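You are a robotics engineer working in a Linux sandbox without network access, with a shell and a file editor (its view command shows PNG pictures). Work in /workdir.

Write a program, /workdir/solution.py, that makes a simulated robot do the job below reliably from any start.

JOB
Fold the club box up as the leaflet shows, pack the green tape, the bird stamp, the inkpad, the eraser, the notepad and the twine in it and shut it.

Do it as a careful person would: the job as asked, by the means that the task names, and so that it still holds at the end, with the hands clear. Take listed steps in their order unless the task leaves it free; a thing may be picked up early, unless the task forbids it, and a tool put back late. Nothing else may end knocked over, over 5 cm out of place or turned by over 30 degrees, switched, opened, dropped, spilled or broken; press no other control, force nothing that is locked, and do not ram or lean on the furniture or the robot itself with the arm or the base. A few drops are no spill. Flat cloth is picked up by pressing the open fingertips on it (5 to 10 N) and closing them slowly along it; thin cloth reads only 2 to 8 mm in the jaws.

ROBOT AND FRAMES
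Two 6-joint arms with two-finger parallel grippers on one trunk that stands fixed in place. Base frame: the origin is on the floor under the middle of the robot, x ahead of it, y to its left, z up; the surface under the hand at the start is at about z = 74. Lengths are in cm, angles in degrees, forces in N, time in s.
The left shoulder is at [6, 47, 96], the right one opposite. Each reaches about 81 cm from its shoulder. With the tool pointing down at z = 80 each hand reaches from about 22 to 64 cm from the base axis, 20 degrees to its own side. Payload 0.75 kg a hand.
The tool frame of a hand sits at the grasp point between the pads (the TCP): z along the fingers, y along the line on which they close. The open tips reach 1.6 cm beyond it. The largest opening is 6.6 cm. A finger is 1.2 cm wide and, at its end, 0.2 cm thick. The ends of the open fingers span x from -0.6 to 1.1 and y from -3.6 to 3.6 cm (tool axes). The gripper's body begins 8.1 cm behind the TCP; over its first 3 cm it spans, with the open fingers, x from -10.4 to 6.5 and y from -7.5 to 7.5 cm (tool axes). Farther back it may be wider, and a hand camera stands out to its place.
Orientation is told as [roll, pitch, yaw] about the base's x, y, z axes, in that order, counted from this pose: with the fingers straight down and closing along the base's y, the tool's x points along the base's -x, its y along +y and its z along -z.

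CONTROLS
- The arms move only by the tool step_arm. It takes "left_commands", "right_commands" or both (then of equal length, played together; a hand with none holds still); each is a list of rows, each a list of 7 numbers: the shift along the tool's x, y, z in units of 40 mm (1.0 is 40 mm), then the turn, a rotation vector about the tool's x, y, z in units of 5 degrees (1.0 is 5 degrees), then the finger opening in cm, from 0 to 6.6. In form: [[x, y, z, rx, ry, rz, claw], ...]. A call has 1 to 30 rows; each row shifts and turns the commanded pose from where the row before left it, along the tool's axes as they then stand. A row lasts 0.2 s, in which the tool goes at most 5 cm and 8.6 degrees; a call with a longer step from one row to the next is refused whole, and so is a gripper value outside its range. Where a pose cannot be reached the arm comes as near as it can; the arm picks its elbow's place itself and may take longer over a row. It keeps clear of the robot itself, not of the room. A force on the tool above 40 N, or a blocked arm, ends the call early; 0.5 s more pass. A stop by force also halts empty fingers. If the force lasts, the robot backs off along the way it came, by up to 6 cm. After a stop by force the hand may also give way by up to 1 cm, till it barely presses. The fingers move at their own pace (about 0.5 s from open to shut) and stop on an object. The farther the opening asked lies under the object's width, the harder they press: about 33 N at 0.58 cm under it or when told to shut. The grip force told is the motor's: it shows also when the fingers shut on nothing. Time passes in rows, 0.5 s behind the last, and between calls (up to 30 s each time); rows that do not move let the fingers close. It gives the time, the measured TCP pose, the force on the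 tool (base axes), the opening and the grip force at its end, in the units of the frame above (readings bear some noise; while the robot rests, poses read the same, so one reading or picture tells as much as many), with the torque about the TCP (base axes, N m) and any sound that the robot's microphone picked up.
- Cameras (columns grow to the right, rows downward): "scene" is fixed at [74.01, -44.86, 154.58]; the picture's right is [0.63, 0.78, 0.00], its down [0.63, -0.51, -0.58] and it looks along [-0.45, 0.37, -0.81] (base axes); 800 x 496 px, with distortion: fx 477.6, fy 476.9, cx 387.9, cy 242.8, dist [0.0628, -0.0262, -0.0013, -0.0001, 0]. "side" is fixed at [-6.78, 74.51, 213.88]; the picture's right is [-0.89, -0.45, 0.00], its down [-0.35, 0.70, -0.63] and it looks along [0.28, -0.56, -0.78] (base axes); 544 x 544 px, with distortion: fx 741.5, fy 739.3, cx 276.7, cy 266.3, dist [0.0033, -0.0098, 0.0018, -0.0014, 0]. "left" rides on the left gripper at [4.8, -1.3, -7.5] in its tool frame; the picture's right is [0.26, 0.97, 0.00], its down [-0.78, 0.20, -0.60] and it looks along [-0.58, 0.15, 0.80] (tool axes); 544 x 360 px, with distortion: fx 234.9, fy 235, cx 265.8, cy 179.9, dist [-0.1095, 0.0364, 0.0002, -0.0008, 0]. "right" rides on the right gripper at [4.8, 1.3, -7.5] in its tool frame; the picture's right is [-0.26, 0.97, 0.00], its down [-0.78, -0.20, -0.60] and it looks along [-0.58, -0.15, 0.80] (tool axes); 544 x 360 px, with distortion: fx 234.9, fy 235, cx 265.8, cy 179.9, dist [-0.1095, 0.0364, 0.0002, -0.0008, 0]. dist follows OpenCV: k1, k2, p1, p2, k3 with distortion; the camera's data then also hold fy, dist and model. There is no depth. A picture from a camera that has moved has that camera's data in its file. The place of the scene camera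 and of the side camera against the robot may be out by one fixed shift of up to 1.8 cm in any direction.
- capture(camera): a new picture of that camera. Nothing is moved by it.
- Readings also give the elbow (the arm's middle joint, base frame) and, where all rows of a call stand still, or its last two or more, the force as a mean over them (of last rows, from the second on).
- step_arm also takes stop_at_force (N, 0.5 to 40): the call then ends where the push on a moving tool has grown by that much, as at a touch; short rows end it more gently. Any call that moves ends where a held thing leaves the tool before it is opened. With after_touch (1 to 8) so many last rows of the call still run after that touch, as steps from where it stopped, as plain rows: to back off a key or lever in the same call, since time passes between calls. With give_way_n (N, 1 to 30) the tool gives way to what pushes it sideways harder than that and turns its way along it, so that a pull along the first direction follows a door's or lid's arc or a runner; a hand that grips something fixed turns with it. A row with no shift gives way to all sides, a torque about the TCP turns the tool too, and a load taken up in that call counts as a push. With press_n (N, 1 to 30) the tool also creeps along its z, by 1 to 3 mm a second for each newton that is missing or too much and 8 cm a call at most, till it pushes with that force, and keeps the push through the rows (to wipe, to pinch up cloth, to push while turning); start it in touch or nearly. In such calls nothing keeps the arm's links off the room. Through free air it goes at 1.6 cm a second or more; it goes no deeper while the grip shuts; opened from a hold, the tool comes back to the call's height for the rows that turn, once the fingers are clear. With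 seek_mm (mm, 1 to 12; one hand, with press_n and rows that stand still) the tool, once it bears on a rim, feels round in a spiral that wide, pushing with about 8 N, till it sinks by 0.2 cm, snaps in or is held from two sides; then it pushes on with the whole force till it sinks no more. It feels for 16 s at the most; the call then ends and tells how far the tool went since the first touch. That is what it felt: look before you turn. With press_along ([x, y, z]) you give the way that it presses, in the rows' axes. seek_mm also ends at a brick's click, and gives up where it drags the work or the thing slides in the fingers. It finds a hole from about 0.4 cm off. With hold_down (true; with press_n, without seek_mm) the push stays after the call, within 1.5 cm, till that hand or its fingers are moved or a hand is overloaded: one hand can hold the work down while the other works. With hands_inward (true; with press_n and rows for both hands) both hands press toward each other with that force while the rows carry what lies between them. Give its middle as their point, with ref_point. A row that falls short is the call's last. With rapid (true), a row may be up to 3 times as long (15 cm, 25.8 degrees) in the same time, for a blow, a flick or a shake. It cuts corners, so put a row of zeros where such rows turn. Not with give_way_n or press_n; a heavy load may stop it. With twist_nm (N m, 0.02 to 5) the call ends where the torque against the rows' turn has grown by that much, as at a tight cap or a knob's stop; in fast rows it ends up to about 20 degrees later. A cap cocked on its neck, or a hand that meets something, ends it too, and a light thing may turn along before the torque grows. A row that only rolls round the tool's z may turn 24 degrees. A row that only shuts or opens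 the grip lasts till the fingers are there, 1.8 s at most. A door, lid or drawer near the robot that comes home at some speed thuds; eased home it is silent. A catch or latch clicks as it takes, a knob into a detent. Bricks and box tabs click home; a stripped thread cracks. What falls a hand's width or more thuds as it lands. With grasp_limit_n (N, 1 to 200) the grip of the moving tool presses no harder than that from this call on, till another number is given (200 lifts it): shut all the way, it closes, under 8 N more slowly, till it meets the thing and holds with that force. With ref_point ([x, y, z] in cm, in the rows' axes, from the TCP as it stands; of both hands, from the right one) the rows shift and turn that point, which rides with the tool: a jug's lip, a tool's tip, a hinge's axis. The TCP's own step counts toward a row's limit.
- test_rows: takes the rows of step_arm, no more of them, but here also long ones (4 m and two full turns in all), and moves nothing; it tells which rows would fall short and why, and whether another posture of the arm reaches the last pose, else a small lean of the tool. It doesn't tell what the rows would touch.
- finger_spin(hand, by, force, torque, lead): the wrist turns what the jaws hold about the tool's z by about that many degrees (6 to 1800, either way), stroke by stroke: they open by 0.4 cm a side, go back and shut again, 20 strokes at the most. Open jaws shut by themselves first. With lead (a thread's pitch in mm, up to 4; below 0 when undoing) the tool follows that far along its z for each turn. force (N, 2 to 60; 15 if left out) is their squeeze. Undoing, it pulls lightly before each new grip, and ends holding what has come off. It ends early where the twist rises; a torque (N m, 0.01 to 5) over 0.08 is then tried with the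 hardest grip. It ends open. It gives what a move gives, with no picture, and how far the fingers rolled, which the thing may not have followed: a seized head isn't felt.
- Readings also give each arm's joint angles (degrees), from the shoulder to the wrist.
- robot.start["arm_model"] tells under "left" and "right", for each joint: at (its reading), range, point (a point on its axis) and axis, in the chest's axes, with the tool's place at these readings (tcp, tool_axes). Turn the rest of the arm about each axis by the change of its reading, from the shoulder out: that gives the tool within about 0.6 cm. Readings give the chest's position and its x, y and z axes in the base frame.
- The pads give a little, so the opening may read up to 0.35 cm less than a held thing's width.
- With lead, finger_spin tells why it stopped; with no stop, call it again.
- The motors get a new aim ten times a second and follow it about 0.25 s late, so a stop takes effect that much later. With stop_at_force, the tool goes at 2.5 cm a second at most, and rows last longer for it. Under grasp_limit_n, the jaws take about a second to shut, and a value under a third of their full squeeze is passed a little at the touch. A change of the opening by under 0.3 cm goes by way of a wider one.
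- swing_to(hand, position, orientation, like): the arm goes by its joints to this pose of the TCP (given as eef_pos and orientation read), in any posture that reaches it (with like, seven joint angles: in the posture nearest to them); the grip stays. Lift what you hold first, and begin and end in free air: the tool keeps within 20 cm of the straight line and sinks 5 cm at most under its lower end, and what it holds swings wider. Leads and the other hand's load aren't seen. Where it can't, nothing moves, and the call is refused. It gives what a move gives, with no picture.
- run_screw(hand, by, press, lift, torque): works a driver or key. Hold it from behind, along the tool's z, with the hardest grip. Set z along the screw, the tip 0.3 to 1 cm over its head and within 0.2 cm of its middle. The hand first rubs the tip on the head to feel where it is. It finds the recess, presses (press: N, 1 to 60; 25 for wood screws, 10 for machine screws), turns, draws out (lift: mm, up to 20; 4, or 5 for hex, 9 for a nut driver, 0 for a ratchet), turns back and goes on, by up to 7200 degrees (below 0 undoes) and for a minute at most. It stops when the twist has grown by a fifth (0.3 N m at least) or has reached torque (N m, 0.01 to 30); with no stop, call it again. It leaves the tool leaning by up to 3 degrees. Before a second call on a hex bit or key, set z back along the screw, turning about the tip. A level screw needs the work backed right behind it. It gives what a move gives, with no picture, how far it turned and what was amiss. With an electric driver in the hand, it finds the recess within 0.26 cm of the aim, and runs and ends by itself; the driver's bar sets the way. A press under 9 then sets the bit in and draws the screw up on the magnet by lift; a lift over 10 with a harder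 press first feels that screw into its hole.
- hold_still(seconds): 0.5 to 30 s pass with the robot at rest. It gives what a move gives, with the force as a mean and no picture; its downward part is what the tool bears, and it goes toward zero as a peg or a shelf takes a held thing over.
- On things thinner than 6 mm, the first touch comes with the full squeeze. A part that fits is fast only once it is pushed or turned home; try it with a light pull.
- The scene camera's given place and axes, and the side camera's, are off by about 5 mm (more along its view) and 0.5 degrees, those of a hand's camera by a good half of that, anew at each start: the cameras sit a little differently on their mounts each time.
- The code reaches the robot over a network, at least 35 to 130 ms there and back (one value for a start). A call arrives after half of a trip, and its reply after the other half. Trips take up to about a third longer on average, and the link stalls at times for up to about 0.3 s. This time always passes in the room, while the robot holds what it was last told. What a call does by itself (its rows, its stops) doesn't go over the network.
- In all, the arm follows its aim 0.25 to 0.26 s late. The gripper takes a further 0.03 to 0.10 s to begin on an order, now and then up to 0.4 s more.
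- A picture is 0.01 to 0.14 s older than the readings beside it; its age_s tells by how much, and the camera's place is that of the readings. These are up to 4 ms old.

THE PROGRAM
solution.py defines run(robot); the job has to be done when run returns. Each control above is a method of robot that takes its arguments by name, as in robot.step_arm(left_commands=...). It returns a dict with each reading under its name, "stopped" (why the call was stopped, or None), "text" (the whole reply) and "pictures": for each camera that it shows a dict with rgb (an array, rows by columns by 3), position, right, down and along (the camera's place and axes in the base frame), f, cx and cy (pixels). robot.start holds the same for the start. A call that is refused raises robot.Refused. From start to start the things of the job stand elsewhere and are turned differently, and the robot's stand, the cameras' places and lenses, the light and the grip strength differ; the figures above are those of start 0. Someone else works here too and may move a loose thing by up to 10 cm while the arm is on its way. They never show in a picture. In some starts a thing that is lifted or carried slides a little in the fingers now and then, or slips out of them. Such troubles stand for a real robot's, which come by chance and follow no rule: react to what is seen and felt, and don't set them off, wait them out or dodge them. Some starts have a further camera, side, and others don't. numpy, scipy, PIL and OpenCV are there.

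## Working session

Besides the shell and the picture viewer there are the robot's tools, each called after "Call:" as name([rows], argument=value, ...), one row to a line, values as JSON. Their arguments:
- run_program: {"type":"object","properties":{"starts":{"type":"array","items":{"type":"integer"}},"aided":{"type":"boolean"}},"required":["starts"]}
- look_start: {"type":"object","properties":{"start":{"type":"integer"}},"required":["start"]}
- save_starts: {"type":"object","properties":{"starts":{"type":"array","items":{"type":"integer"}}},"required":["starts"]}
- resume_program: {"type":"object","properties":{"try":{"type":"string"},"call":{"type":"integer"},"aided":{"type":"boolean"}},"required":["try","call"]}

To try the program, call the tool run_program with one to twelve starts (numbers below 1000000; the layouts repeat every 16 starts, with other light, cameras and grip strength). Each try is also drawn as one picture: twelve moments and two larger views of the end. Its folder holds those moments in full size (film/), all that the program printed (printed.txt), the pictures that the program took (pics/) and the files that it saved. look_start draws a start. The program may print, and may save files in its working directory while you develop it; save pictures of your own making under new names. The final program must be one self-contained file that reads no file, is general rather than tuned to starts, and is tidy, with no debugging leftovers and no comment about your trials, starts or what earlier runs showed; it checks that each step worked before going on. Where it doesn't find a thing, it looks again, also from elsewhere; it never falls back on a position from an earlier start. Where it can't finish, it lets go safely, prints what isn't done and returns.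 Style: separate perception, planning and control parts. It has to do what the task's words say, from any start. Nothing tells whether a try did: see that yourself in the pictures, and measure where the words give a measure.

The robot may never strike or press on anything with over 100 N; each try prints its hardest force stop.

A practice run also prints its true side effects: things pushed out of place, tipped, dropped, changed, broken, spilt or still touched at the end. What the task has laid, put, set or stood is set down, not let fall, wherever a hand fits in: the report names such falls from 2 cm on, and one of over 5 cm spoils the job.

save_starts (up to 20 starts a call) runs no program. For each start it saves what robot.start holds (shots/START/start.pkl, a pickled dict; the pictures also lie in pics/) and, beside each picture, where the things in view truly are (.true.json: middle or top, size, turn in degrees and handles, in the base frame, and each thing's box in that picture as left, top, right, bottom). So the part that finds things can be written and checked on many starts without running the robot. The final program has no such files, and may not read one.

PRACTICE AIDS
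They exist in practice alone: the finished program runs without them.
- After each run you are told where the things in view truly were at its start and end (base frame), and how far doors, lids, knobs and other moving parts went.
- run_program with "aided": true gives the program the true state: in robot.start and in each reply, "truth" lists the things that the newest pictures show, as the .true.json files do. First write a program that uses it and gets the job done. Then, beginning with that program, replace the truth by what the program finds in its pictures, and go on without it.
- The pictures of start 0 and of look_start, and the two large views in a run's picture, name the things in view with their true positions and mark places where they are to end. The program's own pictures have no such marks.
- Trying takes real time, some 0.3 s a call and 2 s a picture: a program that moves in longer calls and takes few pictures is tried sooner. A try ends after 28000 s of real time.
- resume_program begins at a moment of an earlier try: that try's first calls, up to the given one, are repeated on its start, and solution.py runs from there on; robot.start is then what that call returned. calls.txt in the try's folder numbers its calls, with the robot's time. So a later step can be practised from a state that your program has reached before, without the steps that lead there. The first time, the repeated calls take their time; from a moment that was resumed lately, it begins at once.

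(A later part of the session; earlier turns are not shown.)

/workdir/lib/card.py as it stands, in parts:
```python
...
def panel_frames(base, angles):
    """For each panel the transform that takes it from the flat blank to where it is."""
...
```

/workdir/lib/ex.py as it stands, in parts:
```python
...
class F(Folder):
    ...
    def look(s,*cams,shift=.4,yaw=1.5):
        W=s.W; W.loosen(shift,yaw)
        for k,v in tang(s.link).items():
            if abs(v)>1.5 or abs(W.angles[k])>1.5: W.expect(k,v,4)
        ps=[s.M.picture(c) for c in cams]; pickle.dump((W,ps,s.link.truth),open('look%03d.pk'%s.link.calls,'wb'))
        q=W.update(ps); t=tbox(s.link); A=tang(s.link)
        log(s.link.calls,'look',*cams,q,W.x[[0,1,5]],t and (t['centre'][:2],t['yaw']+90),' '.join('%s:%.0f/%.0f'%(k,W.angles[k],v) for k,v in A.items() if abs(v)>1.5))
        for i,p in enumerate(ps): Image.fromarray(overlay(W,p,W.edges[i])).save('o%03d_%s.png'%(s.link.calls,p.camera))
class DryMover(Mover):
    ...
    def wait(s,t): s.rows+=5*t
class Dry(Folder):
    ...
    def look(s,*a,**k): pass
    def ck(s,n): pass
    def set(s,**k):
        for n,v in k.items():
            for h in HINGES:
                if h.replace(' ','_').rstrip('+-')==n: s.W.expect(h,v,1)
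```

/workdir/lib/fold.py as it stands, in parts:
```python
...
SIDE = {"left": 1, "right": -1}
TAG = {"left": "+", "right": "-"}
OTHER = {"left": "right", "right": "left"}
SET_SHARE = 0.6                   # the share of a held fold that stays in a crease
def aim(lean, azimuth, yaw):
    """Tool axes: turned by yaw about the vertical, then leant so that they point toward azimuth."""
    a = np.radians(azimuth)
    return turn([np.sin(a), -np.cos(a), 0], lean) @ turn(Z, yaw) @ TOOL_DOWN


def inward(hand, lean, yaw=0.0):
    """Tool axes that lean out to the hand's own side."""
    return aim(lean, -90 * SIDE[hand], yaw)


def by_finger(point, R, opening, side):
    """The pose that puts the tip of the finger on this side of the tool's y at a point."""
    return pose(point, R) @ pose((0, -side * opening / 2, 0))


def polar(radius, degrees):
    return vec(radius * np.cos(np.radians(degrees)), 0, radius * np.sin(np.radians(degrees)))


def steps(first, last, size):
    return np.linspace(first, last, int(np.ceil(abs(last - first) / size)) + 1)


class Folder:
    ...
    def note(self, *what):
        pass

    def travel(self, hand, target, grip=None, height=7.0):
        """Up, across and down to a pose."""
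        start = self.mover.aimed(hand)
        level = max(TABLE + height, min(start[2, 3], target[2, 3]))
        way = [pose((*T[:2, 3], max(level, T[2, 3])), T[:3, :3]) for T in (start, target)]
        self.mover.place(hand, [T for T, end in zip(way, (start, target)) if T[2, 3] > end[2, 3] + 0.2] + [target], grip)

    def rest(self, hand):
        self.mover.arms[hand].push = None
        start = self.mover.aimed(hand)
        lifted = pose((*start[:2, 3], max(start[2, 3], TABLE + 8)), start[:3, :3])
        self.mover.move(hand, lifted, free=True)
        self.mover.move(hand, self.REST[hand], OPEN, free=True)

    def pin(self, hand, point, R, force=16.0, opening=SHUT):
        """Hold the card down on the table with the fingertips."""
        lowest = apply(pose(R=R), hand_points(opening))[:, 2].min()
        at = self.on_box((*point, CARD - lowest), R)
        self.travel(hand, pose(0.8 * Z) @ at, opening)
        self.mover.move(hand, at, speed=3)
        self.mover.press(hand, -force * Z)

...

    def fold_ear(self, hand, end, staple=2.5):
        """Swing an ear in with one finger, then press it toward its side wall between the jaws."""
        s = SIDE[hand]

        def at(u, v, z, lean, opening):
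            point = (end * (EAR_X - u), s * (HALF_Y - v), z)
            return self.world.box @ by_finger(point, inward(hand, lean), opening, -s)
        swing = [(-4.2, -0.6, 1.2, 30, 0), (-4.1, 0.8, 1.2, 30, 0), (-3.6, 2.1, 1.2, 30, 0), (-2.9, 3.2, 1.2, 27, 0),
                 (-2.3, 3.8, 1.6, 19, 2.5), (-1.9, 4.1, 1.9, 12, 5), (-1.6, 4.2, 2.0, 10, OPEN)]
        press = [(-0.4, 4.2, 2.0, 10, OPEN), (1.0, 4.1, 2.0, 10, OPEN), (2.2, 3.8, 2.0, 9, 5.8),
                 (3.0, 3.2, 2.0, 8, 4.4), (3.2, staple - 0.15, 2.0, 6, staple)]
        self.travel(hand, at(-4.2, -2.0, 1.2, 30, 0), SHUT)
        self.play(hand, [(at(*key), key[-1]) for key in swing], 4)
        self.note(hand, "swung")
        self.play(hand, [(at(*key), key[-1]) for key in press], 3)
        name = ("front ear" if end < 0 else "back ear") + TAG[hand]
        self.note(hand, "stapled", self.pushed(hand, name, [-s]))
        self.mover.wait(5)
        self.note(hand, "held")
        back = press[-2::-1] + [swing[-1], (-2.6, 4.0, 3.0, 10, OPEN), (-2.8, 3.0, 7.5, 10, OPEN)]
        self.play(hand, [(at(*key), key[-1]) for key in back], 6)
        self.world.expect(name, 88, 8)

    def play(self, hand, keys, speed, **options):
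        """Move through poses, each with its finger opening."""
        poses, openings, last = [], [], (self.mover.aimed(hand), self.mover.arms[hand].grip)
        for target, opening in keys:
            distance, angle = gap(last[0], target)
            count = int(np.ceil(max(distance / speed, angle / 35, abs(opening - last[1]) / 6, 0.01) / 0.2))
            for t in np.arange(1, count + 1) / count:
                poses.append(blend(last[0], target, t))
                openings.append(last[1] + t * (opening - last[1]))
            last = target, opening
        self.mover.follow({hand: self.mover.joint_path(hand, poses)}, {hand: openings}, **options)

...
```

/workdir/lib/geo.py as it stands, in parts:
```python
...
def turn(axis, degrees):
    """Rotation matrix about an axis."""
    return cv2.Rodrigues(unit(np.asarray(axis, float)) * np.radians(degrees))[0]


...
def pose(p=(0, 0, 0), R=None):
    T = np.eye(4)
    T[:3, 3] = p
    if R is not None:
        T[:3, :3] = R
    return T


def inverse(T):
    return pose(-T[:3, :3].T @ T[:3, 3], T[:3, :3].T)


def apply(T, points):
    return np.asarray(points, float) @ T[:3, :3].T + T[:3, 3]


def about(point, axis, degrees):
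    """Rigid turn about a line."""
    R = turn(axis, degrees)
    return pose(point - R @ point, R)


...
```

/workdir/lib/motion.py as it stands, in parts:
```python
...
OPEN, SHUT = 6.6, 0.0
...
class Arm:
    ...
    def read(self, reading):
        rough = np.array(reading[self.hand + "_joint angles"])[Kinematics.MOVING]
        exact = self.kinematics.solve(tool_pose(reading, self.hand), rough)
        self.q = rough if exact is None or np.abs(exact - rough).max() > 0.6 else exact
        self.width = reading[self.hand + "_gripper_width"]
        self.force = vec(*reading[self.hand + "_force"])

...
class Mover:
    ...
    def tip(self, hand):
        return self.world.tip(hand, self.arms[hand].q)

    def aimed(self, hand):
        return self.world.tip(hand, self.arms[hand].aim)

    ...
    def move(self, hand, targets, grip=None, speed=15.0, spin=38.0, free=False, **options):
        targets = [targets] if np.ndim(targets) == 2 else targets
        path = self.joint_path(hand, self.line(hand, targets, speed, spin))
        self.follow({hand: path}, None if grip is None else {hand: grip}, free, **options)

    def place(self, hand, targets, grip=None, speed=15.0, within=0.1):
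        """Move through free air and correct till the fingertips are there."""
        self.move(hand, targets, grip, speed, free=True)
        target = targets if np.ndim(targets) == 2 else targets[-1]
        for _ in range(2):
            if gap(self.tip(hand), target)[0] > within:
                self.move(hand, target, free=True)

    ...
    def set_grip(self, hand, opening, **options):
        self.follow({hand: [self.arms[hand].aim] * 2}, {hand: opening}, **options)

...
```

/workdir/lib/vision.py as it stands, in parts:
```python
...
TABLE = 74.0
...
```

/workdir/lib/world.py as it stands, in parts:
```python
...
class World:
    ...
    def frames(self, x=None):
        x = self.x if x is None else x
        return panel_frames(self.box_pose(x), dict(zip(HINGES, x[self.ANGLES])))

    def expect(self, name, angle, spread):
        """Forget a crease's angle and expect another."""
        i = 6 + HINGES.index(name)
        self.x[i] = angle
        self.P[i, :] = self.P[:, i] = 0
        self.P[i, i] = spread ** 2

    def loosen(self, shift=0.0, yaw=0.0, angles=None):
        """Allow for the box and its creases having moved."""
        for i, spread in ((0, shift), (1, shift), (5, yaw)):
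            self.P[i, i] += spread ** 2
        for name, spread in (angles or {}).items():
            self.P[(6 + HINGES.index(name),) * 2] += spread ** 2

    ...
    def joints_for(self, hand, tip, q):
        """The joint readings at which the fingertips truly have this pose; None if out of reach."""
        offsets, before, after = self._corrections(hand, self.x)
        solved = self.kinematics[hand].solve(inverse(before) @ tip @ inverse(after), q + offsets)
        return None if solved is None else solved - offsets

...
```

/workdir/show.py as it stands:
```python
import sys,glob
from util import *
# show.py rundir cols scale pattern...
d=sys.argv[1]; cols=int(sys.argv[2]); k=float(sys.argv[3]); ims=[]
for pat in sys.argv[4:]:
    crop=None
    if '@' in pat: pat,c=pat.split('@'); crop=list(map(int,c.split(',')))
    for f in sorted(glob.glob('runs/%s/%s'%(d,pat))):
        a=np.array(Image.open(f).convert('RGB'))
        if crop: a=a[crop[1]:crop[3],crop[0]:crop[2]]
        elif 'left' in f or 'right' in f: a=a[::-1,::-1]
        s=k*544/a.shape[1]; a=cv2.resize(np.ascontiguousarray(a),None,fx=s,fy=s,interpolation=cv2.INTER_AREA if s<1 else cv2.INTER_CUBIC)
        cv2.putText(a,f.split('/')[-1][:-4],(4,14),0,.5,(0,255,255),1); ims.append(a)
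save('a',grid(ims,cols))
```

```bash
cd /workdir; cat runs/017_start5/log.txt
```

```text
mount 1.0 [ 0.29  0.25 -0.04]
mount 0.98 [0.24 0.03 0.02]
fit 0.89 [34.8  -8.9  74.   -0.    0.   -6.92]
3 look left 0.77 [34.8  -8.9  -6.94] ([34.8, -8.9], -7.0) 
5 look left 0.83 [34.8  -8.9  -6.92] ([34.8, -8.9], -7.0) 
9 look right 0.82 [34.8  -8.9  -6.94] ([34.8, -8.9], -7.0) 
11 look right 0.77 [34.8 -8.9 -6.9] ([34.8, -8.9], -7.0) 
13 look right 0.83 [34.8 -8.9 -6.9] ([34.8, -8.9], -7.0) 
20 slid r [1.74 0.47 5.49] F [ 0  0 -5] w 6.6 | [36.0, -5.8, 74.1] -5.0  
22 look right scene 0.84 [36.14 -5.94 -4.74] ([36.0, -5.8], -5.0) 
CK a 22
27 pressed r [ -0.1  -10.77   0.08] F [ 4  6 23] w 6.6 | [36.0, -5.8, 74.1] -5.0  
28 squeezed r [ -0.11 -10.78   0.07] F [ 3  6 26] w 5.95 | [35.9, -6.2, 74.1] -5.0  
30 lifted r [ -0.14 -10.54   1.03] F [-4 -8 25] w 5.78 | [35.9, -6.2, 74.1] -5.0  side-=25
32 up r [ -0.18 -10.81   5.19] F [ 5  6 -2] w 6.6 | [36.0, -6.0, 74.1] -5.0  side-=8
33 look right 0.78 [35.94 -5.87 -4.99] ([36.0, -6.0], -5.0) side-:9/8
40 pin l [0.07 2.27 0.27] F [ 5 -7 12] w 0.0 | [35.9, -5.9, 74.1] -5.0  
44 under r [ -0.01 -12.68   0.97] F [-3 -3  4] w 2.4 | [35.9, -5.9, 74.1] -5.0  
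45 over 136.05 r [ 0.1  -5.69  3.54] F [-3 -8  7] w 2.4 | [35.9, -5.9, 74.1] -5.0  side-=135
47 held 138.37 r [ 0.1  -5.58  3.46] F [-2 -6  7] w 2.4 | [35.9, -5.8, 74.1] -5.0  side-=137 back ear-=-5 front ear-=-5
48 out r [  0.06 -12.25   7.45] F [ 4  2 -5] w 2.4 | [35.9, -5.8, 74.1] -5.0  side-=80 back ear-=-1 front ear-=-1
54 look scene left 0.88 [35.82 -5.51 -4.93] ([35.8, -5.7], -5.0) side-:83/80
59 pressed l [ 0.22 10.87  0.06] F [ 11 -10  21] w 6.6 | [36.0, -5.8, 74.1] -5.0  
60 squeezed l [ 0.05 10.77  0.1 ] F [ 4 -4 19] w 5.85 | [35.9, -5.5, 74.1] -5.0  
62 lifted l [ 0.02 10.59  1.01] F [-8  9 22] w 5.67 | [35.9, -5.5, 74.1] -5.0  side+=25
64 up l [ 0.25 11.37  4.96] F [ 8 -9 -3] w 6.6 | [35.9, -5.8, 74.1] -5.0  side+=8
65 look left 0.76 [35.83 -5.7  -4.95] ([35.9, -5.8], -5.0) side+:8/8
72 pin r [-0.18 -2.38  0.22] F [ 5  7 13] w 0.0 | [35.9, -5.8, 74.1] -5.0  
76 under l [ 0.31 12.76  0.99] F [-6  8  7] w 2.4 | [35.9, -5.9, 74.1] -5.0  
77 over 134.23 l [0.39 5.8  3.6 ] F [-7  9  6] w 2.4 | [35.8, -5.9, 74.1] -5.0  side+=135
79 held 138.44 l [0.43 5.58 3.46] F [-5  9  5] w 2.42 | [35.8, -5.9, 74.1] -5.0  side+=138 back ear+=-8 front ear+=-8
80 out l [ 0.31 12.1   7.56] F [ 6 -5 -4] w 2.4 | [35.8, -5.9, 74.1] -5.0  side+=81 back ear+=-1
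85 look scene left right 0.89 [35.66 -6.11 -5.03] ([35.7, -6.1], -5.0) side+:81/81
CK b 85
94 swung l [-8.41  8.27  1.16] F [-19  17   8] w 6.5 | [36.5, -7.3, 74.6] 1.0 4 front ear+=40 back=3 side+=107 front=-14 top=9
ERR [('run', 63), ('run', 23), ('fold_ear', 151), ('play', 170), ('follow', 118), ('_call', 147)] motion.Trouble: stopped in row 5 (left hand): the force on the tool passed its limit at 40 N (the readings are from after the stop); the commanded pose is now the measured one
```

View /workdir/runs/017_start5/film.png

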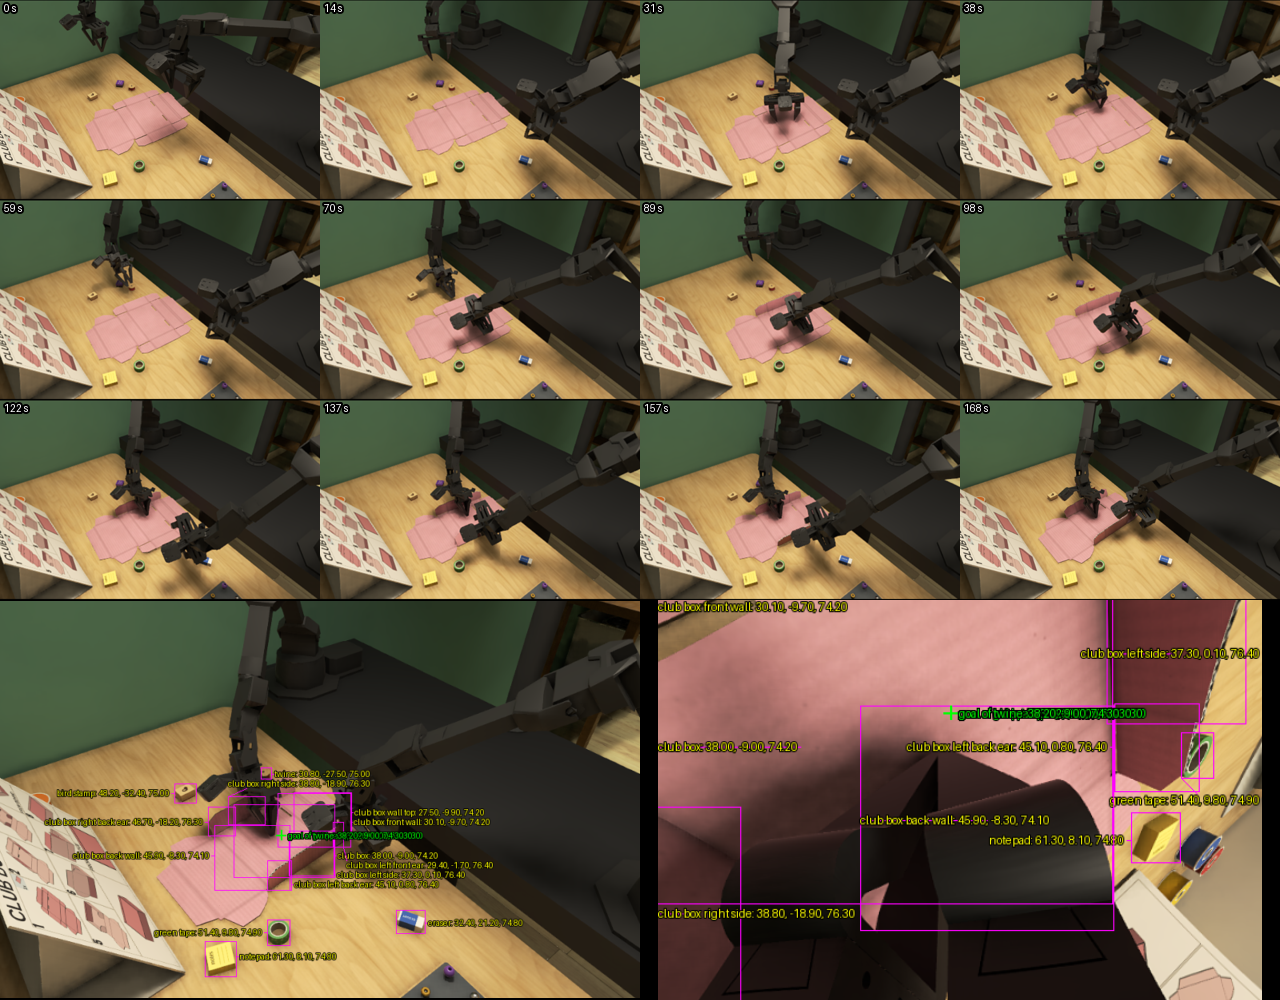

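```bash
cd /workdir; python show.py 017_start5 3 1.1 'o054*' 'o085*'; tail -12 runs/017_start5/calls.txt; ls runs/017_start5/film
```

```text
84 149.3 s capture
85 149.5 s capture
86 153.8 s step_arm
87 154.8 s step_arm
88 155.8 s step_arm
89 157.1 s step_arm
90 158.1 s step_arm
91 160.1 s step_arm
92 161.2 s step_arm
93 162.2 s step_arm
94 166.2 s step_arm
95 167.9 s step_arm
00_0s.png
01_14s.png
02_31s.png
03_38s.png
04_59s.png
05_70s.png
06_89s.png
07_98s.png
08_122s.png
09_137s.png
10_157s.png
11_168s.png
```

View /workdir/v/a.png

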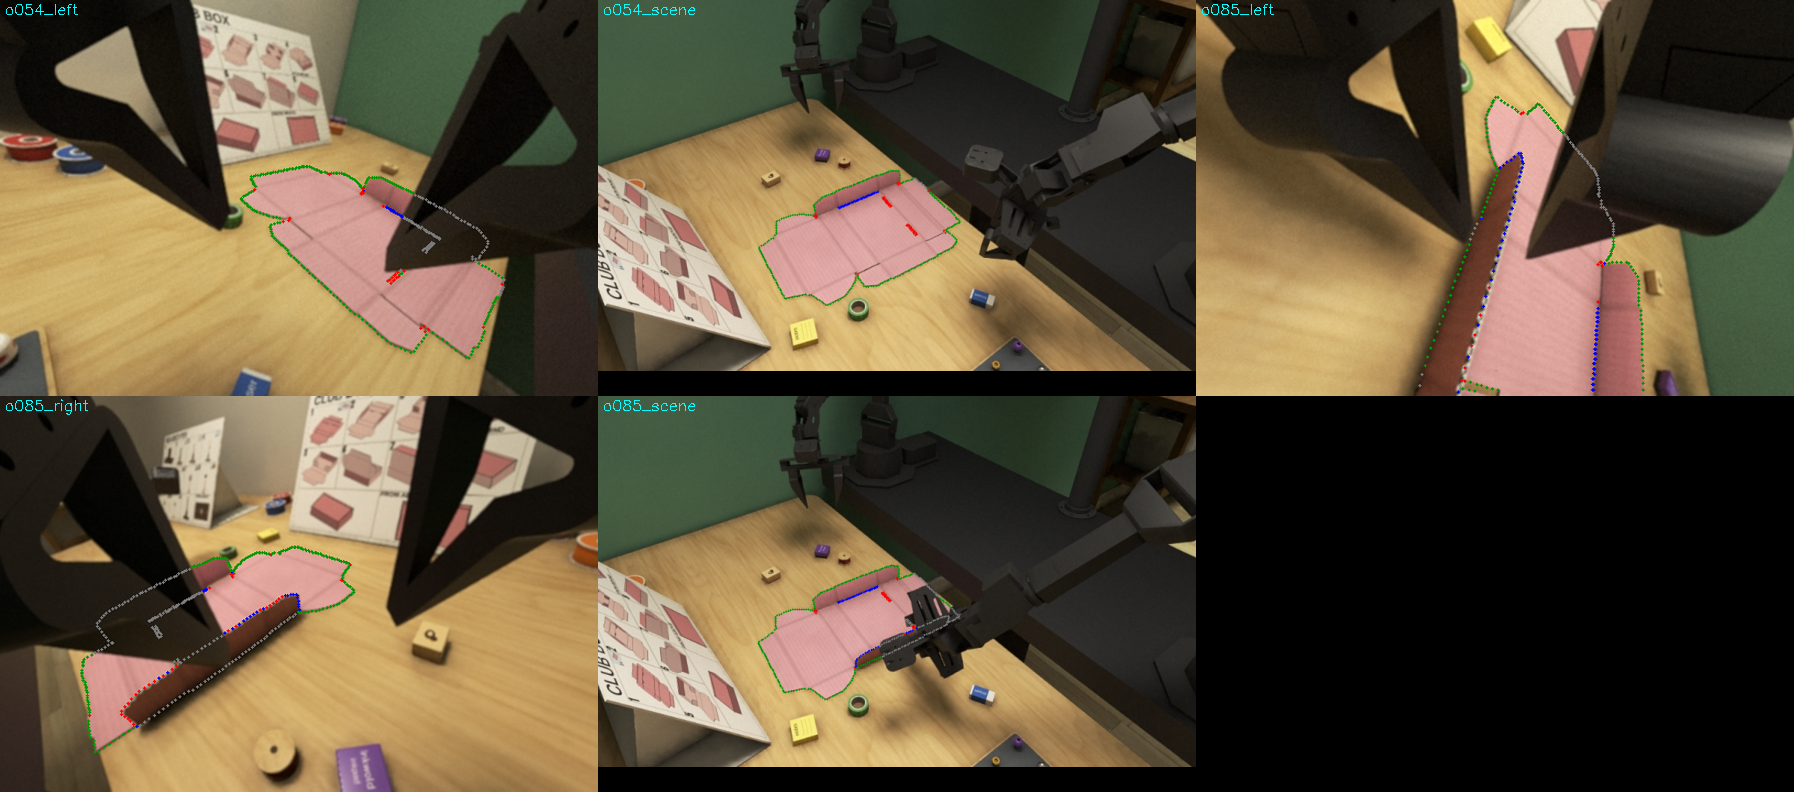

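```bash
cd /workdir; python - <<'E'
s=open('lib/fold.py').read()
a=s.index('    def fold_ear'); b=s.index('    def play')
s=s[:a]+'''    def fold_ear(self, hand, end, goal=149.0, radius=3.5, height=2.3):
        """Pinch an ear from above, turn it right in about its crease, hold it and bring it back to square."""
        mover, s = self.mover, SIDE[hand]
        name = ("front ear" if end < 0 else "back ear") + TAG[hand]
        angles = self.world.angles
        grasp = pose((end * (EAR_X + radius), s * (HALF_Y + height), CARD / 2), axes(-end * X, -s * Y))

        def at(degrees, back=0.0):
            return panel_frames(self.world.box, {**angles, name: degrees})[name] @ grasp @ pose((0, 0, -back))
        first = angles[name]
        self.travel(hand, at(first, 3.5), 3.0, 9)
        mover.place(hand, at(first), speed=6)
        mover.set_grip(hand, SHUT)
        self.note(hand, "pinched")
        for part in np.array_split(steps(first, goal, 7.5)[1:], 3):
            mover.move(hand, [at(a) for a in part])
            self.note(hand, "turned", part[-1])
        mover.wait(5)
        self.note(hand, "held")
        mover.move(hand, [at(a) for a in steps(goal, SET_SHARE * goal, 7.5)[1:]])
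        mover.set_grip(hand, 2.0)
        self.note(hand, "opened")
        mover.move(hand, at(SET_SHARE * goal, 5), free=True)
        self.world.expect(name, SET_SHARE * goal, 6)

'''+s[b:]
s=s.replace('''def polar(''','''def axes(x, z):
    return np.stack([x, np.cross(z, x), z], 1)


def polar(''')
open('lib/fold.py','w').write(s)
E
cat > t12.py <<'E'
import sys; sys.path[:0]=['lib']
from ex import *
f=Dry(); f.set(side=81)
for h in HANDS:
  for e in(-1,1):
    o=OTHER[h]; f.rest(h); f.rest(o); f.M.worst={}
    f.pin(o,(12,-4*SIDE[h]) if e<0 else (-8.5,-5.5*SIDE[h]),inward(o,25),10); f.note(o,'pin'); f.fold_ear(h,e); f.note(h,'out')
E
python t12.py
```

```text
  11 r pin | lid 0.0
  17 l pinched | plat 3.6 front ear+ 0.0
  19 l turned 52.2 | plat 3.5 front ear+ 0.0
  21 l turned 104.3 | 
  23 l turned 149.0 | hands 5.0 side+ 0.2
  28 l held | 
  31 l opened | hands 5.0
  32 l out | 
  43 r pin | front 0.0 front ear- 0.0
  48 l pinched | reach 5.2 back ear+ 0.0
  50 l turned 52.2 | reach 3.9 back ear+ 0.0
  52 l turned 104.3 | reach 4.0 hands 5.3
  54 l turned 149.0 | reach 5.8 hands 4.0 side+ 0.2
  59 l held | 
  62 l opened | reach 4.7 hands 4.0
  63 l out | reach 4.9
  75 l pin | reach 3.4 lid 0.0
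  81 r pinched | plat 3.6 front ear- 0.0
  83 r turned 52.2 | plat 3.9 front ear- 0.0
  85 r turned 104.3 | 
  87 r turned 149.0 | hands 5.0 side- 0.2
  92 r held | 
  95 r opened | hands 5.0
  96 r out | 
 107 l pin | plat 3.4 front 0.0
 112 r pinched | back ear- 0.0
 114 r turned 52.2 | back ear- 0.0
 116 r turned 104.3 | hands 5.1
 118 r turned 149.0 | hands 4.0 side- 0.2
 123 r held | 
 126 r opened | hands 4.0
 127 r out | 
```

```bash
cd /workdir; cat > solution.py <<'E'
import sys; sys.path[:0]=['/workdir/lib']
from ex import *
@guard
def run(robot):
    f=F(robot,'017_start5/b'); M=f.M; B=f.on_box; W=f.W
    for h,e in (('left',-1),('right',-1),('right',1),('left',1)):
        o=OTHER[h]; f.rest(h); f.rest(o)
        f.pin(o,(12,-4*SIDE[h]) if e<0 else (-9.5,-5*SIDE[h]),inward(o,25),10); f.note(o,'pin'); f.fold_ear(h,e); f.note(h,'out')
        f.rest(h); f.rest(o); f.look('scene',h)
    f.ck('c')
E
```

```text
(no output)
```

Call:
resume_program(try="017_start5", call=85, aided=true)

```text
start 5: the program ran to its end; ended at 338 s after 115 calls; force stops 0; side effects: none; picture: runs/018_start5/film.png
truly, at the start (base frame, cm): club box middle [34.8, -8.9, 74.1], turned -97.0 degrees; green tape middle [51.4, 9.8, 74.9], turned 176.0 degrees; club box inside top [34.9, -8.9, 74.3], turned -97.0 degrees; bird stamp middle [48.2, -32.4, 75.0], turned -174.0 degrees; inkpad middle [33.7, -33.4, 74.9], turned -136.0 degrees; eraser middle [32.4, 21.2, 74.8], turned -60.0 degrees; notepad middle [61.3, 8.1, 74.8], turned -108.0 degrees; twine middle [30.8, -27.5, 75.0], turned -108.0 degrees; club box left side middle [36.1, 2.4, 74.1], turned to 0.0 degrees (shut 90.0, open 0.0); club box left front ear middle [28.0, 3.4, 74.1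], turned to -0.0 degrees (shut 90.0, open 0.0); club box right back ear middle [41.2, -21.2, 74.1], turned to 0.0 degrees (shut 90.0, open 0.0); club box left back ear middle [43.9, 1.5, 74.1], turned to 0.0 degrees (shut 90.0, open 0.0); club box right lid wing middle [49.0, -21.0, 74.1], turned to 0.0 degrees (shut 90.0, open 0.0); club box right side middle [33.4, -20.3, 74.1], turned to 0.0 degrees (shut 90.0, open 0.0); club box front wall middle [26.9, -8.0, 74.1], turned to -0.0 degrees (shut 90.0, open 0.0); club box wall top middle [24.3, -7.7, 74.1], turned to -0.0 degrees (shut 90.0, open 0.0)
truly, at the end (base frame, cm): club box middle [35.1, -6.1, 74.2], turned -95.0 degrees; green tape middle [51.4, 9.8, 74.9], turned 176.0 degrees; club box inside top [35.3, -6.1, 74.3], turned -95.0 degrees; bird stamp middle [48.2, -32.4, 75.0], turned -174.0 degrees; inkpad middle [33.7, -33.4, 74.9], turned -136.0 degrees; eraser middle [32.4, 21.2, 74.8], turned -60.0 degrees; notepad middle [61.3, 8.1, 74.8], turned -108.0 degrees; twine middle [30.8, -27.5, 75.0], turned -108.0 degrees; purple bead middle [34.9, 31.3, 76.1], turned -90.0 degrees; gold spacer middle [39.9, 31.3, 75.7], turned -90.0 degrees; end ball middle [34.9, 36.0, 76.0], turned -90.0 degrees; club box right side middle [34.2, -15.6, 76.4], turned to 80.3 degrees (shut 90.0, open 0.0); dotted bead middle [44.9, 31.3, 76.2], turned -90.0 degrees; club box left side middle [36.0, 3.3, 76.4], turned to 81.1 degrees (shut 90.0, open 0.0); pink bead middle [39.9, 36.0, 76.1], turned -90.0 degrees; club box left front ear middle [30.3, 1.0, 76.8], turned to 86.9 degrees (shut 90.0, open 0.0)
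truly, parts that move: club box left side turns from 90 (shut) to 0 (open) degrees: 0 at the start, 0 to 138.3 on the way, 81.1 at the end; club box left front ear turns from 90 (shut) to 0 (open) degrees: -0 at the start, -8.1 to 148.9 on the way, 86.9 at the end; club box right back ear turns from 90 (shut) to 0 (open) degrees: 0 at the start, -4.9 to 149.5 on the way, 87.4 at the end; club box left back ear turns from 90 (shut) to 0 (open) degrees: 0 at the start, -8.1 to 148.6 on the way, 86.8 at the end; club box right lid wing turns from 90 (shut) to 0 (open) degrees: 0 at the start, 0 to 0.2 on the way, 0.2 at the end; club box right side turns from 90 (shut) to 0 (open) degrees: 0 at the start, 0 to 136.9 on the way, 80.3 at the end; club box front wall turns from 90 (shut) to 0 (open) degrees: -0 at the start, -0.1 to 0.9 on the way, -0 at the end; club box wall top turns from 90 (shut) to 0 (open) degrees: -0 at the start, -0.1 to 0.6 on the way, 0.6 at the end
```

```bash
cd /workdir; cat runs/018_start5/log.txt
```

```text
94 pin r [12.02 -4.03  0.24] F [-1 -1  8] w 0.0 | [35.7, -6.1, 74.2] -5.0  side-=80
101 pinched l [-8.89  9.39  2.5 ] F [-2  3  1] w 0.2 | [35.7, -6.1, 74.2] -5.0  side+=82
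102 turned 52.15 l [-7.49  6.51  2.9 ] F [-5  7  2] w 0.17 | [35.7, -6.1, 74.2] -5.0  front ear+=51
103 turned 104.3 l [-4.2   5.83  3.03] F [-4  5  2] w 0.17 | [35.7, -6.1, 74.2] -5.0  front ear+=103
104 turned 149.0 l [-1.81  7.53  2.77] F [ 8 -7 -3] w 0.17 | [35.7, -6.1, 74.2] -5.0  front ear+=148
105 held l [-1.85  7.56  2.85] F [ 6 -6 -4] w 0.17 | [35.6, -6.2, 74.2] -4.0  
107 opened l [-5.2   5.81  3.04] F [ 5 -8 -3] w 1.98 | [35.6, -6.1, 74.2] -5.0  front ear+=87
108 out l [-5.33  6.6   7.55] F [ 5 -7 -3] w 1.98 | [35.6, -6.1, 74.2] -5.0  
114 look scene left 0.91 [35.55 -6.02 -4.78] ([35.6, -6.1], -5.0) side-:82/80 side+:81/81
123 pin l [12.07  3.96  0.24] F [11 -7 14] w 0.0 | [35.6, -6.2, 74.2] -5.0  
130 pinched r [-8.76 -9.47  2.54] F [ 0  3 -1] w 0.2 | [35.6, -6.2, 74.2] -5.0  
131 turned 52.15 r [-7.36 -6.6   2.9 ] F [-2 -4  5] w 0.17 | [35.6, -6.2, 74.2] -5.0  front ear-=51 side-=81
132 turned 104.3 r [-4.23 -5.97  3.01] F [-2 -3  4] w 0.17 | [35.6, -6.2, 74.2] -5.0  front ear-=104
133 turned 149.0 r [-2.07 -7.58  2.78] F [ 6  3 -1] w 0.17 | [35.5, -6.1, 74.2] -5.0  front ear-=148
134 held r [-2.1  -7.58  2.82] F [ 5  4 -4] w 0.17 | [35.5, -6.1, 74.2] -5.0  
136 opened r [-5.25 -5.75  3.03] F [-1 -3  0] w 1.98 | [35.5, -6.1, 74.2] -5.0  front ear-=87
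137 out r [-5.4  -6.71  7.71] F [-1  1 -4] w 1.98 | [35.5, -6.1, 74.2] -5.0  
143 look scene right 0.9 [35.28 -6.15 -4.65] ([35.4, -6.0], -5.0) side-:81/80 side+:81/81
152 pin l [-9.32  5.08  0.32] F [ 3 -4 10] w 0.0 | [35.4, -6.0, 74.2] -4.0  
158 pinched r [ 8.77 -9.31  2.36] F [-6 -2  2] w 0.2 | [35.3, -6.0, 74.2] -5.0  side-=80
159 turned 52.15 r [ 7.46 -6.76  2.74] F [ 2  2 -4] w 0.17 | [35.3, -6.1, 74.2] -5.0  back ear-=52
160 turned 104.3 r [ 4.61 -6.08  2.86] F [ 6  8 -3] w 0.17 | [35.3, -6.1, 74.2] -5.0  back ear-=104
161 turned 149.0 r [ 2.48 -7.58  2.63] F [ 6  6 -5] w 0.17 | [35.2, -6.1, 74.2] -5.0  back ear-=149
162 held r [ 2.44 -7.63  2.68] F [ 4  7 -4] w 0.17 | [35.2, -6.1, 74.2] -6.0  
164 opened r [ 5.27 -6.06  2.84] F [2 2 1] w 1.98 | [35.2, -6.2, 74.2] -6.0  back ear-=87
165 out r [ 5.46 -6.96  7.9 ] F [ 3  2 -4] w 1.98 | [35.2, -6.2, 74.2] -6.0  
171 look scene right 0.89 [35.1  -6.31 -5.82] ([35.2, -6.1], -6.0) side-:82/80 side+:81/81 front ear+:88/87
180 pin r [-9.34 -4.92  0.21] F [-1  2  9] w 0.0 | [35.2, -6.1, 74.2] -6.0  
187 pinched l [8.86 9.69 2.29] F [ 6 -3  6] w 0.2 | [35.2, -6.1, 74.1] -6.0  
188 turned 52.15 l [7.73 7.16 2.72] F [ 13 -10  -1] w 0.17 | [35.2, -6.2, 74.2] -6.0  back ear+=51
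189 turned 104.3 l [4.93 6.49 2.84] F [12 -9 -3] w 0.17 | [35.2, -6.2, 74.2] -6.0  back ear+=103
190 turned 149.0 l [2.73 8.1  2.74] F [12 -9 -4] w 0.17 | [35.1, -6.1, 74.2] -6.0 1 back ear+=149
191 held l [2.64 8.19 2.78] F [ 7 -6 -5] w 0.17 | [35.1, -6.1, 74.3] -5.0 1 
193 opened l [5.47 6.38 2.93] F [-7  7  1] w 1.98 | [35.1, -6.1, 74.2] -5.0  back ear+=87
194 out l [5.43 6.98 7.96] F [ 11 -11  -2] w 1.98 | [35.1, -6.1, 74.2] -5.0  
200 look scene left 0.89 [35.07 -6.03 -5.52] ([35.1, -6.1], -5.0) side-:84/80 side+:81/81 front ear+:88/87
CK c 200
```

```bash
cd /workdir; ls runs | tail -3; ls runs/018_start5/*.ck; python show.py 018_start5 2 1.3 'o200*'
```

```text
016_start5
017_start5
018_start5
runs/018_start5/c.ck
```

View /workdir/v/a.png

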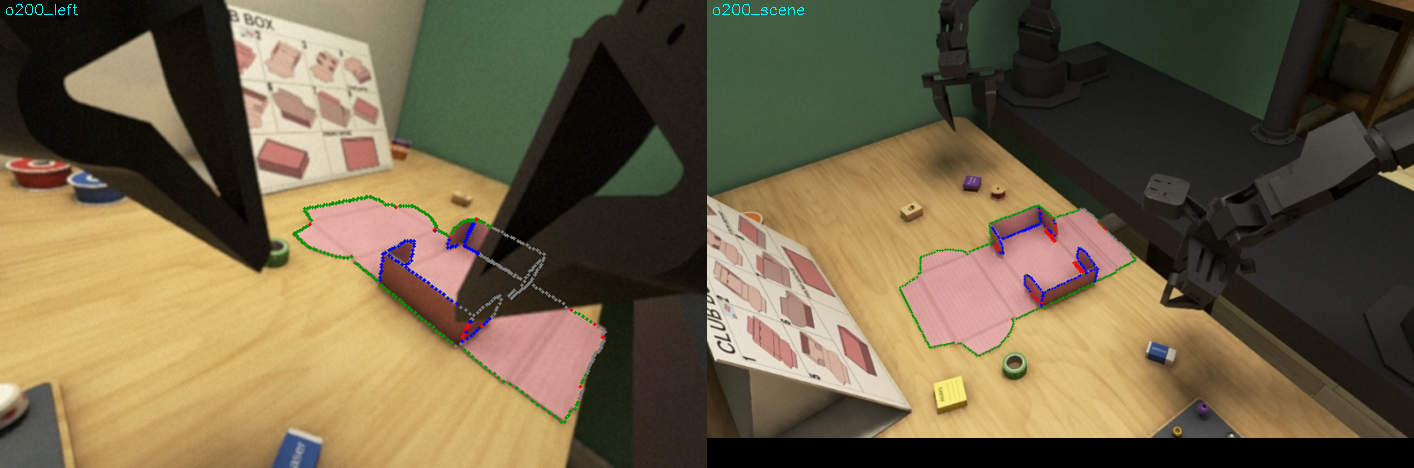

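```bash
cd /workdir; cat >> lib/fold.py <<'E'

    def on_side(self, hand, x, height=2.3):
        """The pose that pinches the hand's own side wall from above."""
        s = SIDE[hand]
        return self.world.frames()["side" + TAG[hand]] @ pose((x, s * (HALF_Y + height), CARD / 2), axes(-X, -s * Y))

    def pinch(self, hand, grasp, opening=3.0, back=3.5):
        self.travel(hand, grasp @ pose((0, 0, -back)), opening, 9)
        self.mover.place(hand, grasp, speed=6)
        self.mover.set_grip(hand, SHUT)
        self.note(hand, "pinched")

    def let_go(self, hand, opening=2.0, back=5.0):
        self.mover.set_grip(hand, opening)
        self.mover.move(hand, self.mover.aimed(hand) @ pose((0, 0, -back)), free=True)

    def raise_front(self, radius=7.3):
        """Lift the box to get a finger under the front wall, hold the floor down and raise the wall."""
        mover, box = self.mover, self.world.box

        def at(degrees, y=-7.6, height=0.3, opening=3.5):
            share = degrees / 90
            R = aim(50 - 8 * share, -90 + 180 - 14 * share ** 2 - 12 * (1 - share), 0) @ turn(Z, 80 * share)
            point = apply(about(vec(-HALF_X, 0, 0), Y, degrees), (-HALF_X - radius, y, 0)) + (1 - share) * height * Z
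            return box @ by_finger(point, R, opening, -1)
        grasp = self.on_side("left", -1.0)
        self.travel("right", at(0, -12, 1.5, 5), 5)
        self.pinch("left", grasp)
        mover.move("left", pose(2.8 * Z) @ grasp, speed=4)
        self.note("left", "lifted")
        mover.move("right", [at(0, -11, opening=5), at(0, opening=5)], speed=3)
        self.note("right", "under")
        mover.move("left", pose(0.3 * Z) @ grasp, speed=4)
        self.let_go("left")
        self.note("left", "released")
        self.pin("left", (-2.0, -6.0), inward("left", 38), 22)
        self.note("left", "pin")
        for part in np.array_split(steps(0, 95, 5)[1:], 4):
            self.play("right", [(at(a), 3.5) for a in part], 5)
            self.note("right", "raised", part[-1])
        mover.wait(5)
        self.note("right", "held")
        mover.move("right", [at(a) for a in steps(95, 50, 9)[1:]] + [at(50, -12)], speed=6)
        self.note("right", "out")
        self.world.expect("front", 53, 6)

    def roll_over(self):
        """Push the inner wall over the front ears and down, then press the double wall shut between the jaws."""
        def at(x, z, pitch, opening, lean=25):
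            R = turn(-Y, pitch) @ inward("right", lean, -90)
            return self.world.box @ by_finger((x, 0, z), R, opening, 1), opening
        over = [(-11.6, 6.3, 22, 0), (-8.9, 7.5, 18, 0), (-6.3, 8.0, 14, 0), (-4.2, 7.8, 10, 1.5), (-2.6, 6.9, 5, 3.6),
                (-1.75, 5.6, 0, 4.8), (-1.6, 4.3, 0, 4.6)]
        down = [(-1.9, 3.0, 0, 4.0), (-2.6, 2.0, 0, 3.2), (-3.8, 1.4, 0, 2.0), (-4.9, 1.2, 0, 0.85)]
        self.pin("left", (2.0, 0.0), inward("left", 42), 20)
        self.travel("right", at(-13.2, 6.3, 22, 0)[0], SHUT, 11)
        for key in over:
            self.play("right", [at(*key)], 3)
            self.note("right", key)
        self.rest("left")
        for key in down:
            self.play("right", [at(*key)], 3)
            self.note("right", key)
        self.mover.set_grip("right", SHUT)
        self.mover.wait(3)
        self.note("right", "stapled")
        self.let_go("right", 2.5, 6)
        self.note("right", "released")
E
cat > t12.py <<'E'
import sys; sys.path[:0]=['lib']
from ex import *
for box in (pose((35.1,-6.1,74),turn(Z,-5)),pose((36,-6,74),turn(Z,10))):
    f=Dry(box); f.set(side=81,front_ear=87,back_ear=87); f.rest('left'); f.rest('right'); f.M.worst={}
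    f.raise_front(); f.rest('right'); f.rest('left'); f.roll_over()
    T=f.M.tip('right'); print(T[:3,:3])
E
python t12.py
```

```text
  14 l pinched | plat 0.0 side+ 0.0
  15 l lifted | side+ 0.0
  18 r under | plat 0.0 body 2.3 inner 0.0
  21 l released | side+ 0.0
  25 l pin | floor 0.0 front ear+ 0.5
  27 r raised 25.0 | plat 0.0 body 2.4 hands 4.6 inner 0.2
  28 r raised 50.0 | plat 0.0 hands 3.1
  30 r raised 75.0 | plat 1.2 hands 1.6
  31 r raised 95.0 | hands 2.0
  36 r held | 
  40 r out | plat 0.3 hands 1.7Traceback (most recent call last):
  File "/workdir/t12.py", line 5, in <module>
    f.raise_front(); f.rest('right'); f.rest('left'); f.roll_over()
                                                      ~~~~~~~~~~~^^
  File "/workdir/lib/fold.py", line 235, in roll_over
    self.travel("right", at(-13.2, 6.3, 22, 0)[0], SHUT, 11)
    ~~~~~~~~~~~^^^^^^^^^^^^^^^^^^^^^^^^^^^^^^^^^^^^^^^^^^^^^
  File "/workdir/lib/fold.py", line 57, in travel
    self.mover.place(hand, [T for T, end in zip(way, (start, target)) if T[2, 3] > end[2, 3] + 0.2] + [target], grip)
    ~~~~~~~~~~~~~~~~^^^^^^^^^^^^^^^^^^^^^^^^^^^^^^^^^^^^^^^^^^^^^^^^^^^^^^^^^^^^^^^^^^^^^^^^^^^^^^^^^^^^^^^^^^^^^^^^^
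  File "/workdir/lib/motion.py", line 156, in place
    self.move(hand, targets, grip, speed, free=True)
    ~~~~~~~~~^^^^^^^^^^^^^^^^^^^^^^^^^^^^^^^^^^^^^^^
  File "/workdir/lib/motion.py", line 151, in move
    path = self.joint_path(hand, self.line(hand, targets, speed, spin))
  File "/workdir/lib/motion.py", line 87, in joint_path
    raise Trouble(f"the {hand} hand cannot reach {np.round(target[:3, 3], 1)}")
motion.Trouble: the right hand cannot reach [23.1 -7.8 85.3]
```

```bash
cd /workdir; cat > t13.py <<'E'
import sys; sys.path[:0]=['lib']
from ex import *
f=Dry(pose((35.1,-6.1,74),turn(Z,-5))); K=f.W.kinematics['right']; print(K.limits.T, K.at); print(f.W.kinematics['left'].limits.T)
f.rest('right'); print(f.M.arms['right'].q)
for yaw in (30,0,-30,-60,-90):
  for p,l in ((22,25),(0,25),(22,0)):
    R=turn(-Y,p)@inward('right',l,yaw)
    print(yaw,p,l,f.W.joints_for('right',f.W.box@pose((-13,0,11),R),f.M.arms['right'].q))
E
python t13.py
```

```text
[[-175. -104.    2. -175. -105. -175.]
 [ 175.   70.  178.  175.  126.  175.]] [ 19.73   5.62 100.24  -0.1   74.64  19.58]
[[-175. -104.    2. -175. -105. -175.]
 [ 175.   70.  178.  175.  126.  175.]]
[ 18.96  -7.01 133.96  23.1   42.58 -51.78]
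30 22 25 [ 75.86  13.52 119.16 -41.83  23.65  81.15]
30 0 25 [ 64.39  14.77 114.07  18.04  28.82  25.2 ]
30 22 0 [ 78.67  25.09  95.91 -25.66  59.16  66.99]
0 22 25 [ 75.59  13.27 119.78 -42.27  23.21 111.43]
0 0 25 [ 64.12  14.58 114.69  18.52  28.46  54.47]
0 22 0 [ 78.53  24.59  96.69 -25.74  58.83  97.  ]
-30 22 25 [ 75.56  13.08 120.49 -43.1   22.81 142.3 ]
-30 0 25 [ 64.08  14.31 115.43  18.84  27.99  84.08]
-30 22 0 [ 78.59  24.12  97.56 -25.85  58.47 127.26]
-60 22 25 [ 75.79  12.99 121.09 -44.14  22.55 173.58]
-60 0 25 [ 64.3   14.03 116.11  18.91  27.54 114.16]
-60 22 0 [ 78.83  23.81  98.28 -25.97  58.18 157.69]
-90 22 25 None
-90 0 25 [ 64.72  13.81 116.54  18.7   27.22 144.69]
-90 22 0 None
```

```bash
cd /workdir; python - <<'E'
s=open('lib/fold.py').read()
s=s.replace('inward("right", lean, -90)','inward("right", lean, 90)').replace('by_finger((x, 0, z), R, opening, 1), opening','by_finger((x, 0, z), R, opening, -1), opening')
s=s.replace('aim(50 - 8 * share, -90 + 180 - 14 * share ** 2 - 12 * (1 - share), 0)','aim(50 - 5 * share, 90 + 25 * (1 - share) - 6 * share, 25 * (1 - share) - 6 * share)').replace('radius=7.3','radius=6.5')
open('lib/fold.py','w').write(s)
E
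python t12.py
```

```text
  14 l pinched | plat 1.1 side+ 0.0
  15 l lifted | side+ 0.0
  17 r under | plat 0.9 body 2.6 top 0.3 inner 0.0
  21 l released | side+ 0.0
  25 l pin | hands 2.0 floor 0.0 front ear+ 0.5
  27 r raised 25.0 | plat 1.3 body 2.6 hands 2.8 inner 0.2
  28 r raised 50.0 | plat 1.9 hands 2.2
  30 r raised 75.0 | plat 2.5 hands 1.8
  31 r raised 95.0 | hands 2.6
  36 r held | 
  40 r out | plat 1.8 hands 1.7
  57 r (-11.6, 6.3, 22, 0) | plat 0.5 body 2.5 hands 4.4 floor 0.0 inner 0.0 side+ 0.1 back ear+ 0.3
  58 r (-8.9, 7.5, 18, 0) | plat 1.5 hands 6.0 inner 0.0
  60 r (-6.3, 8.0, 14, 0) | plat 3.2 hands 4.1
  61 r (-4.2, 7.8, 10, 1.5) | hands 2.5
  62 r (-2.6, 6.9, 5, 3.6) | hands 0.9
  63 r (-1.75, 5.6, 0, 4.8) | hands 1.0
  64 r (-1.6, 4.3, 0, 4.6) | hands 1.1
  69 r (-1.9, 3.0, 0, 4.0) | hands 0.1
  70 r (-2.6, 2.0, 0, 3.2) | 
  71 r (-3.8, 1.4, 0, 2.0) | front 0.3
  72 r (-4.9, 1.2, 0, 0.85) | front 0.2
  76 r stapled | 
  78 r released | front 0.0 top 0.1 inner 0.2
[[-0.08 -1.    0.04]
 [-0.9   0.09  0.42]
 [-0.42 -0.   -0.91]]
  14 l pinched | side+ 0.0
  15 l lifted | side+ 0.0
  18 r under | body 2.6 top 0.3 inner 0.0
  21 l released | side+ 0.0
  25 l pin | hands 2.0 floor 0.0 front ear+ 0.5
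  27 r raised 25.0 | body 2.6 hands 2.8 inner 0.2
  28 r raised 50.0 | hands 2.2
  30 r raised 75.0 | hands 1.8
  31 r raised 95.0 | hands 2.6
  36 r held | 
  40 r out | hands 1.7
  57 r (-11.6, 6.3, 22, 0) | plat 1.1 body 2.5 hands 4.6 floor 0.0 inner 0.0 side+ 0.1 back ear+ 0.3
  58 r (-8.9, 7.5, 18, 0) | plat 1.5 hands 6.0 inner 0.0
  60 r (-6.3, 8.0, 14, 0) | hands 4.1
  61 r (-4.2, 7.8, 10, 1.5) | hands 2.5
  62 r (-2.6, 6.9, 5, 3.6) | hands 0.9
  63 r (-1.75, 5.6, 0, 4.8) | hands 1.0
  64 r (-1.6, 4.3, 0, 4.6) | hands 1.1
  69 r (-1.9, 3.0, 0, 4.0) | hands 0.3
  70 r (-2.6, 2.0, 0, 3.2) | 
  71 r (-3.8, 1.4, 0, 2.0) | front 0.3
  72 r (-4.9, 1.2, 0, 0.85) | front 0.2
  76 r stapled | 
  78 r released | front 0.0 top 0.1 inner 0.2
[[ 0.16 -0.98 -0.07]
 [-0.89 -0.17  0.42]
 [-0.42 -0.   -0.91]]
```

```bash
cd /workdir; python - <<'E'
s=open('lib/fold.py').read()
s=s.replace('''        mover, box = self.mover, self.world.box

        def at(degrees, y=-7.6''','''        mover, box = self.mover, pose((36.5, -5.5, TABLE), turn(Z, 8))

        def at(degrees, y=-7.6''')
s=s.replace('''        self.travel("right", at(0, -12, 1.5, 5), 5)
        self.pinch("left", grasp)
        mover.move("left", pose(2.8 * Z) @ grasp, speed=4)
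''','''        self.pinch("left", grasp)
        mover.move("left", pose(2.8 * Z) @ grasp, speed=4)
        grasp = box @ inverse(self.world.box) @ grasp
        mover.move("left", pose(2.8 * Z) @ grasp, speed=4)
        self.world.put(box)
        self.travel("right", at(0, -12, 1.5, 5), 5)
''').replace('self.pin("left", (-2.0, -6.0), inward("left", 38), 22)','self.pin("left", (-1.5, -5.5), inward("left", 42), 22)')
s=s.replace('self.pin("left", (2.0, 0.0), inward("left", 42), 20)','self.pin("left", (7.5, 0.0), inward("left", 35), 22)')
open('lib/fold.py','w').write(s)
s=open('lib/world.py').read()
s=s.replace('''    def loosen(''','''    def put(self, box):
        """Note that the box has been moved to a pose."""
        self.x[:3] = box[:3, 3]
        self.x[3:6] = Rot.from_matrix(box[:3, :3]).as_euler("xyz", degrees=True)

    def loosen(''')
open('lib/world.py','w').write(s)
E
sed -i 's/for box in .*/for box in (pose((35.1,-6.1,74),turn(Z,-5)),):/' t12.py; python t12.py
cat > solution.py <<'E'
import sys; sys.path[:0]=['/workdir/lib']
from ex import *
@guard
def run(robot):
    f=F(robot,'018_start5/c'); M=f.M; B=f.on_box; W=f.W
    f.raise_front(); f.rest('right'); f.rest('left'); f.look('scene','left','right')
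    f.ck('d')
    f.roll_over(); f.rest('right'); f.look('scene','left','right')
    f.ck('e')
E
```

```text
  11 l pinched | side+ 0.0
  16 l lifted | side+ 0.0
  18 r under | body 2.6 top 0.3 inner 0.0
  22 l released | side+ 0.0
  26 l pin | body 2.5 hands 3.1 floor 0.0
  27 r raised 25.0 | body 2.6 hands 4.1 inner 0.2
  29 r raised 50.0 | hands 3.5
  31 r raised 75.0 | hands 3.0
  32 r raised 95.0 | hands 3.5
  37 r held | 
  40 r out | hands 3.0
  57 r (-11.6, 6.3, 22, 0) | plat 1.1 hands 6.0 inner 0.0 back 0.0 side+ 0.4 back ear+ 0.1
  59 r (-8.9, 7.5, 18, 0) | plat 1.5 inner 0.0
  60 r (-6.3, 8.0, 14, 0) | 
  62 r (-4.2, 7.8, 10, 1.5) | hands 5.8
  63 r (-2.6, 6.9, 5, 3.6) | hands 4.1
  64 r (-1.75, 5.6, 0, 4.8) | hands 3.1
  65 r (-1.6, 4.3, 0, 4.6) | hands 2.5
  70 r (-1.9, 3.0, 0, 4.0) | hands 1.8
  71 r (-2.6, 2.0, 0, 3.2) | 
  72 r (-3.8, 1.4, 0, 2.0) | front 0.3
  73 r (-4.9, 1.2, 0, 0.85) | front 0.2
  77 r stapled | 
  79 r released | front 0.0 top 0.1 inner 0.2
[[ 0.13 -0.99 -0.06]
 [-0.9  -0.14  0.42]
 [-0.42 -0.   -0.91]]
```

```bash
cd /workdir; sed -i 's/self.pin("left", (7.5, 0.0), inward("left", 35), 22)/self.pin("left", (8.5, 0.0), inward("left", 33), 22)/' lib/fold.py
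```

```text
(no output)
```

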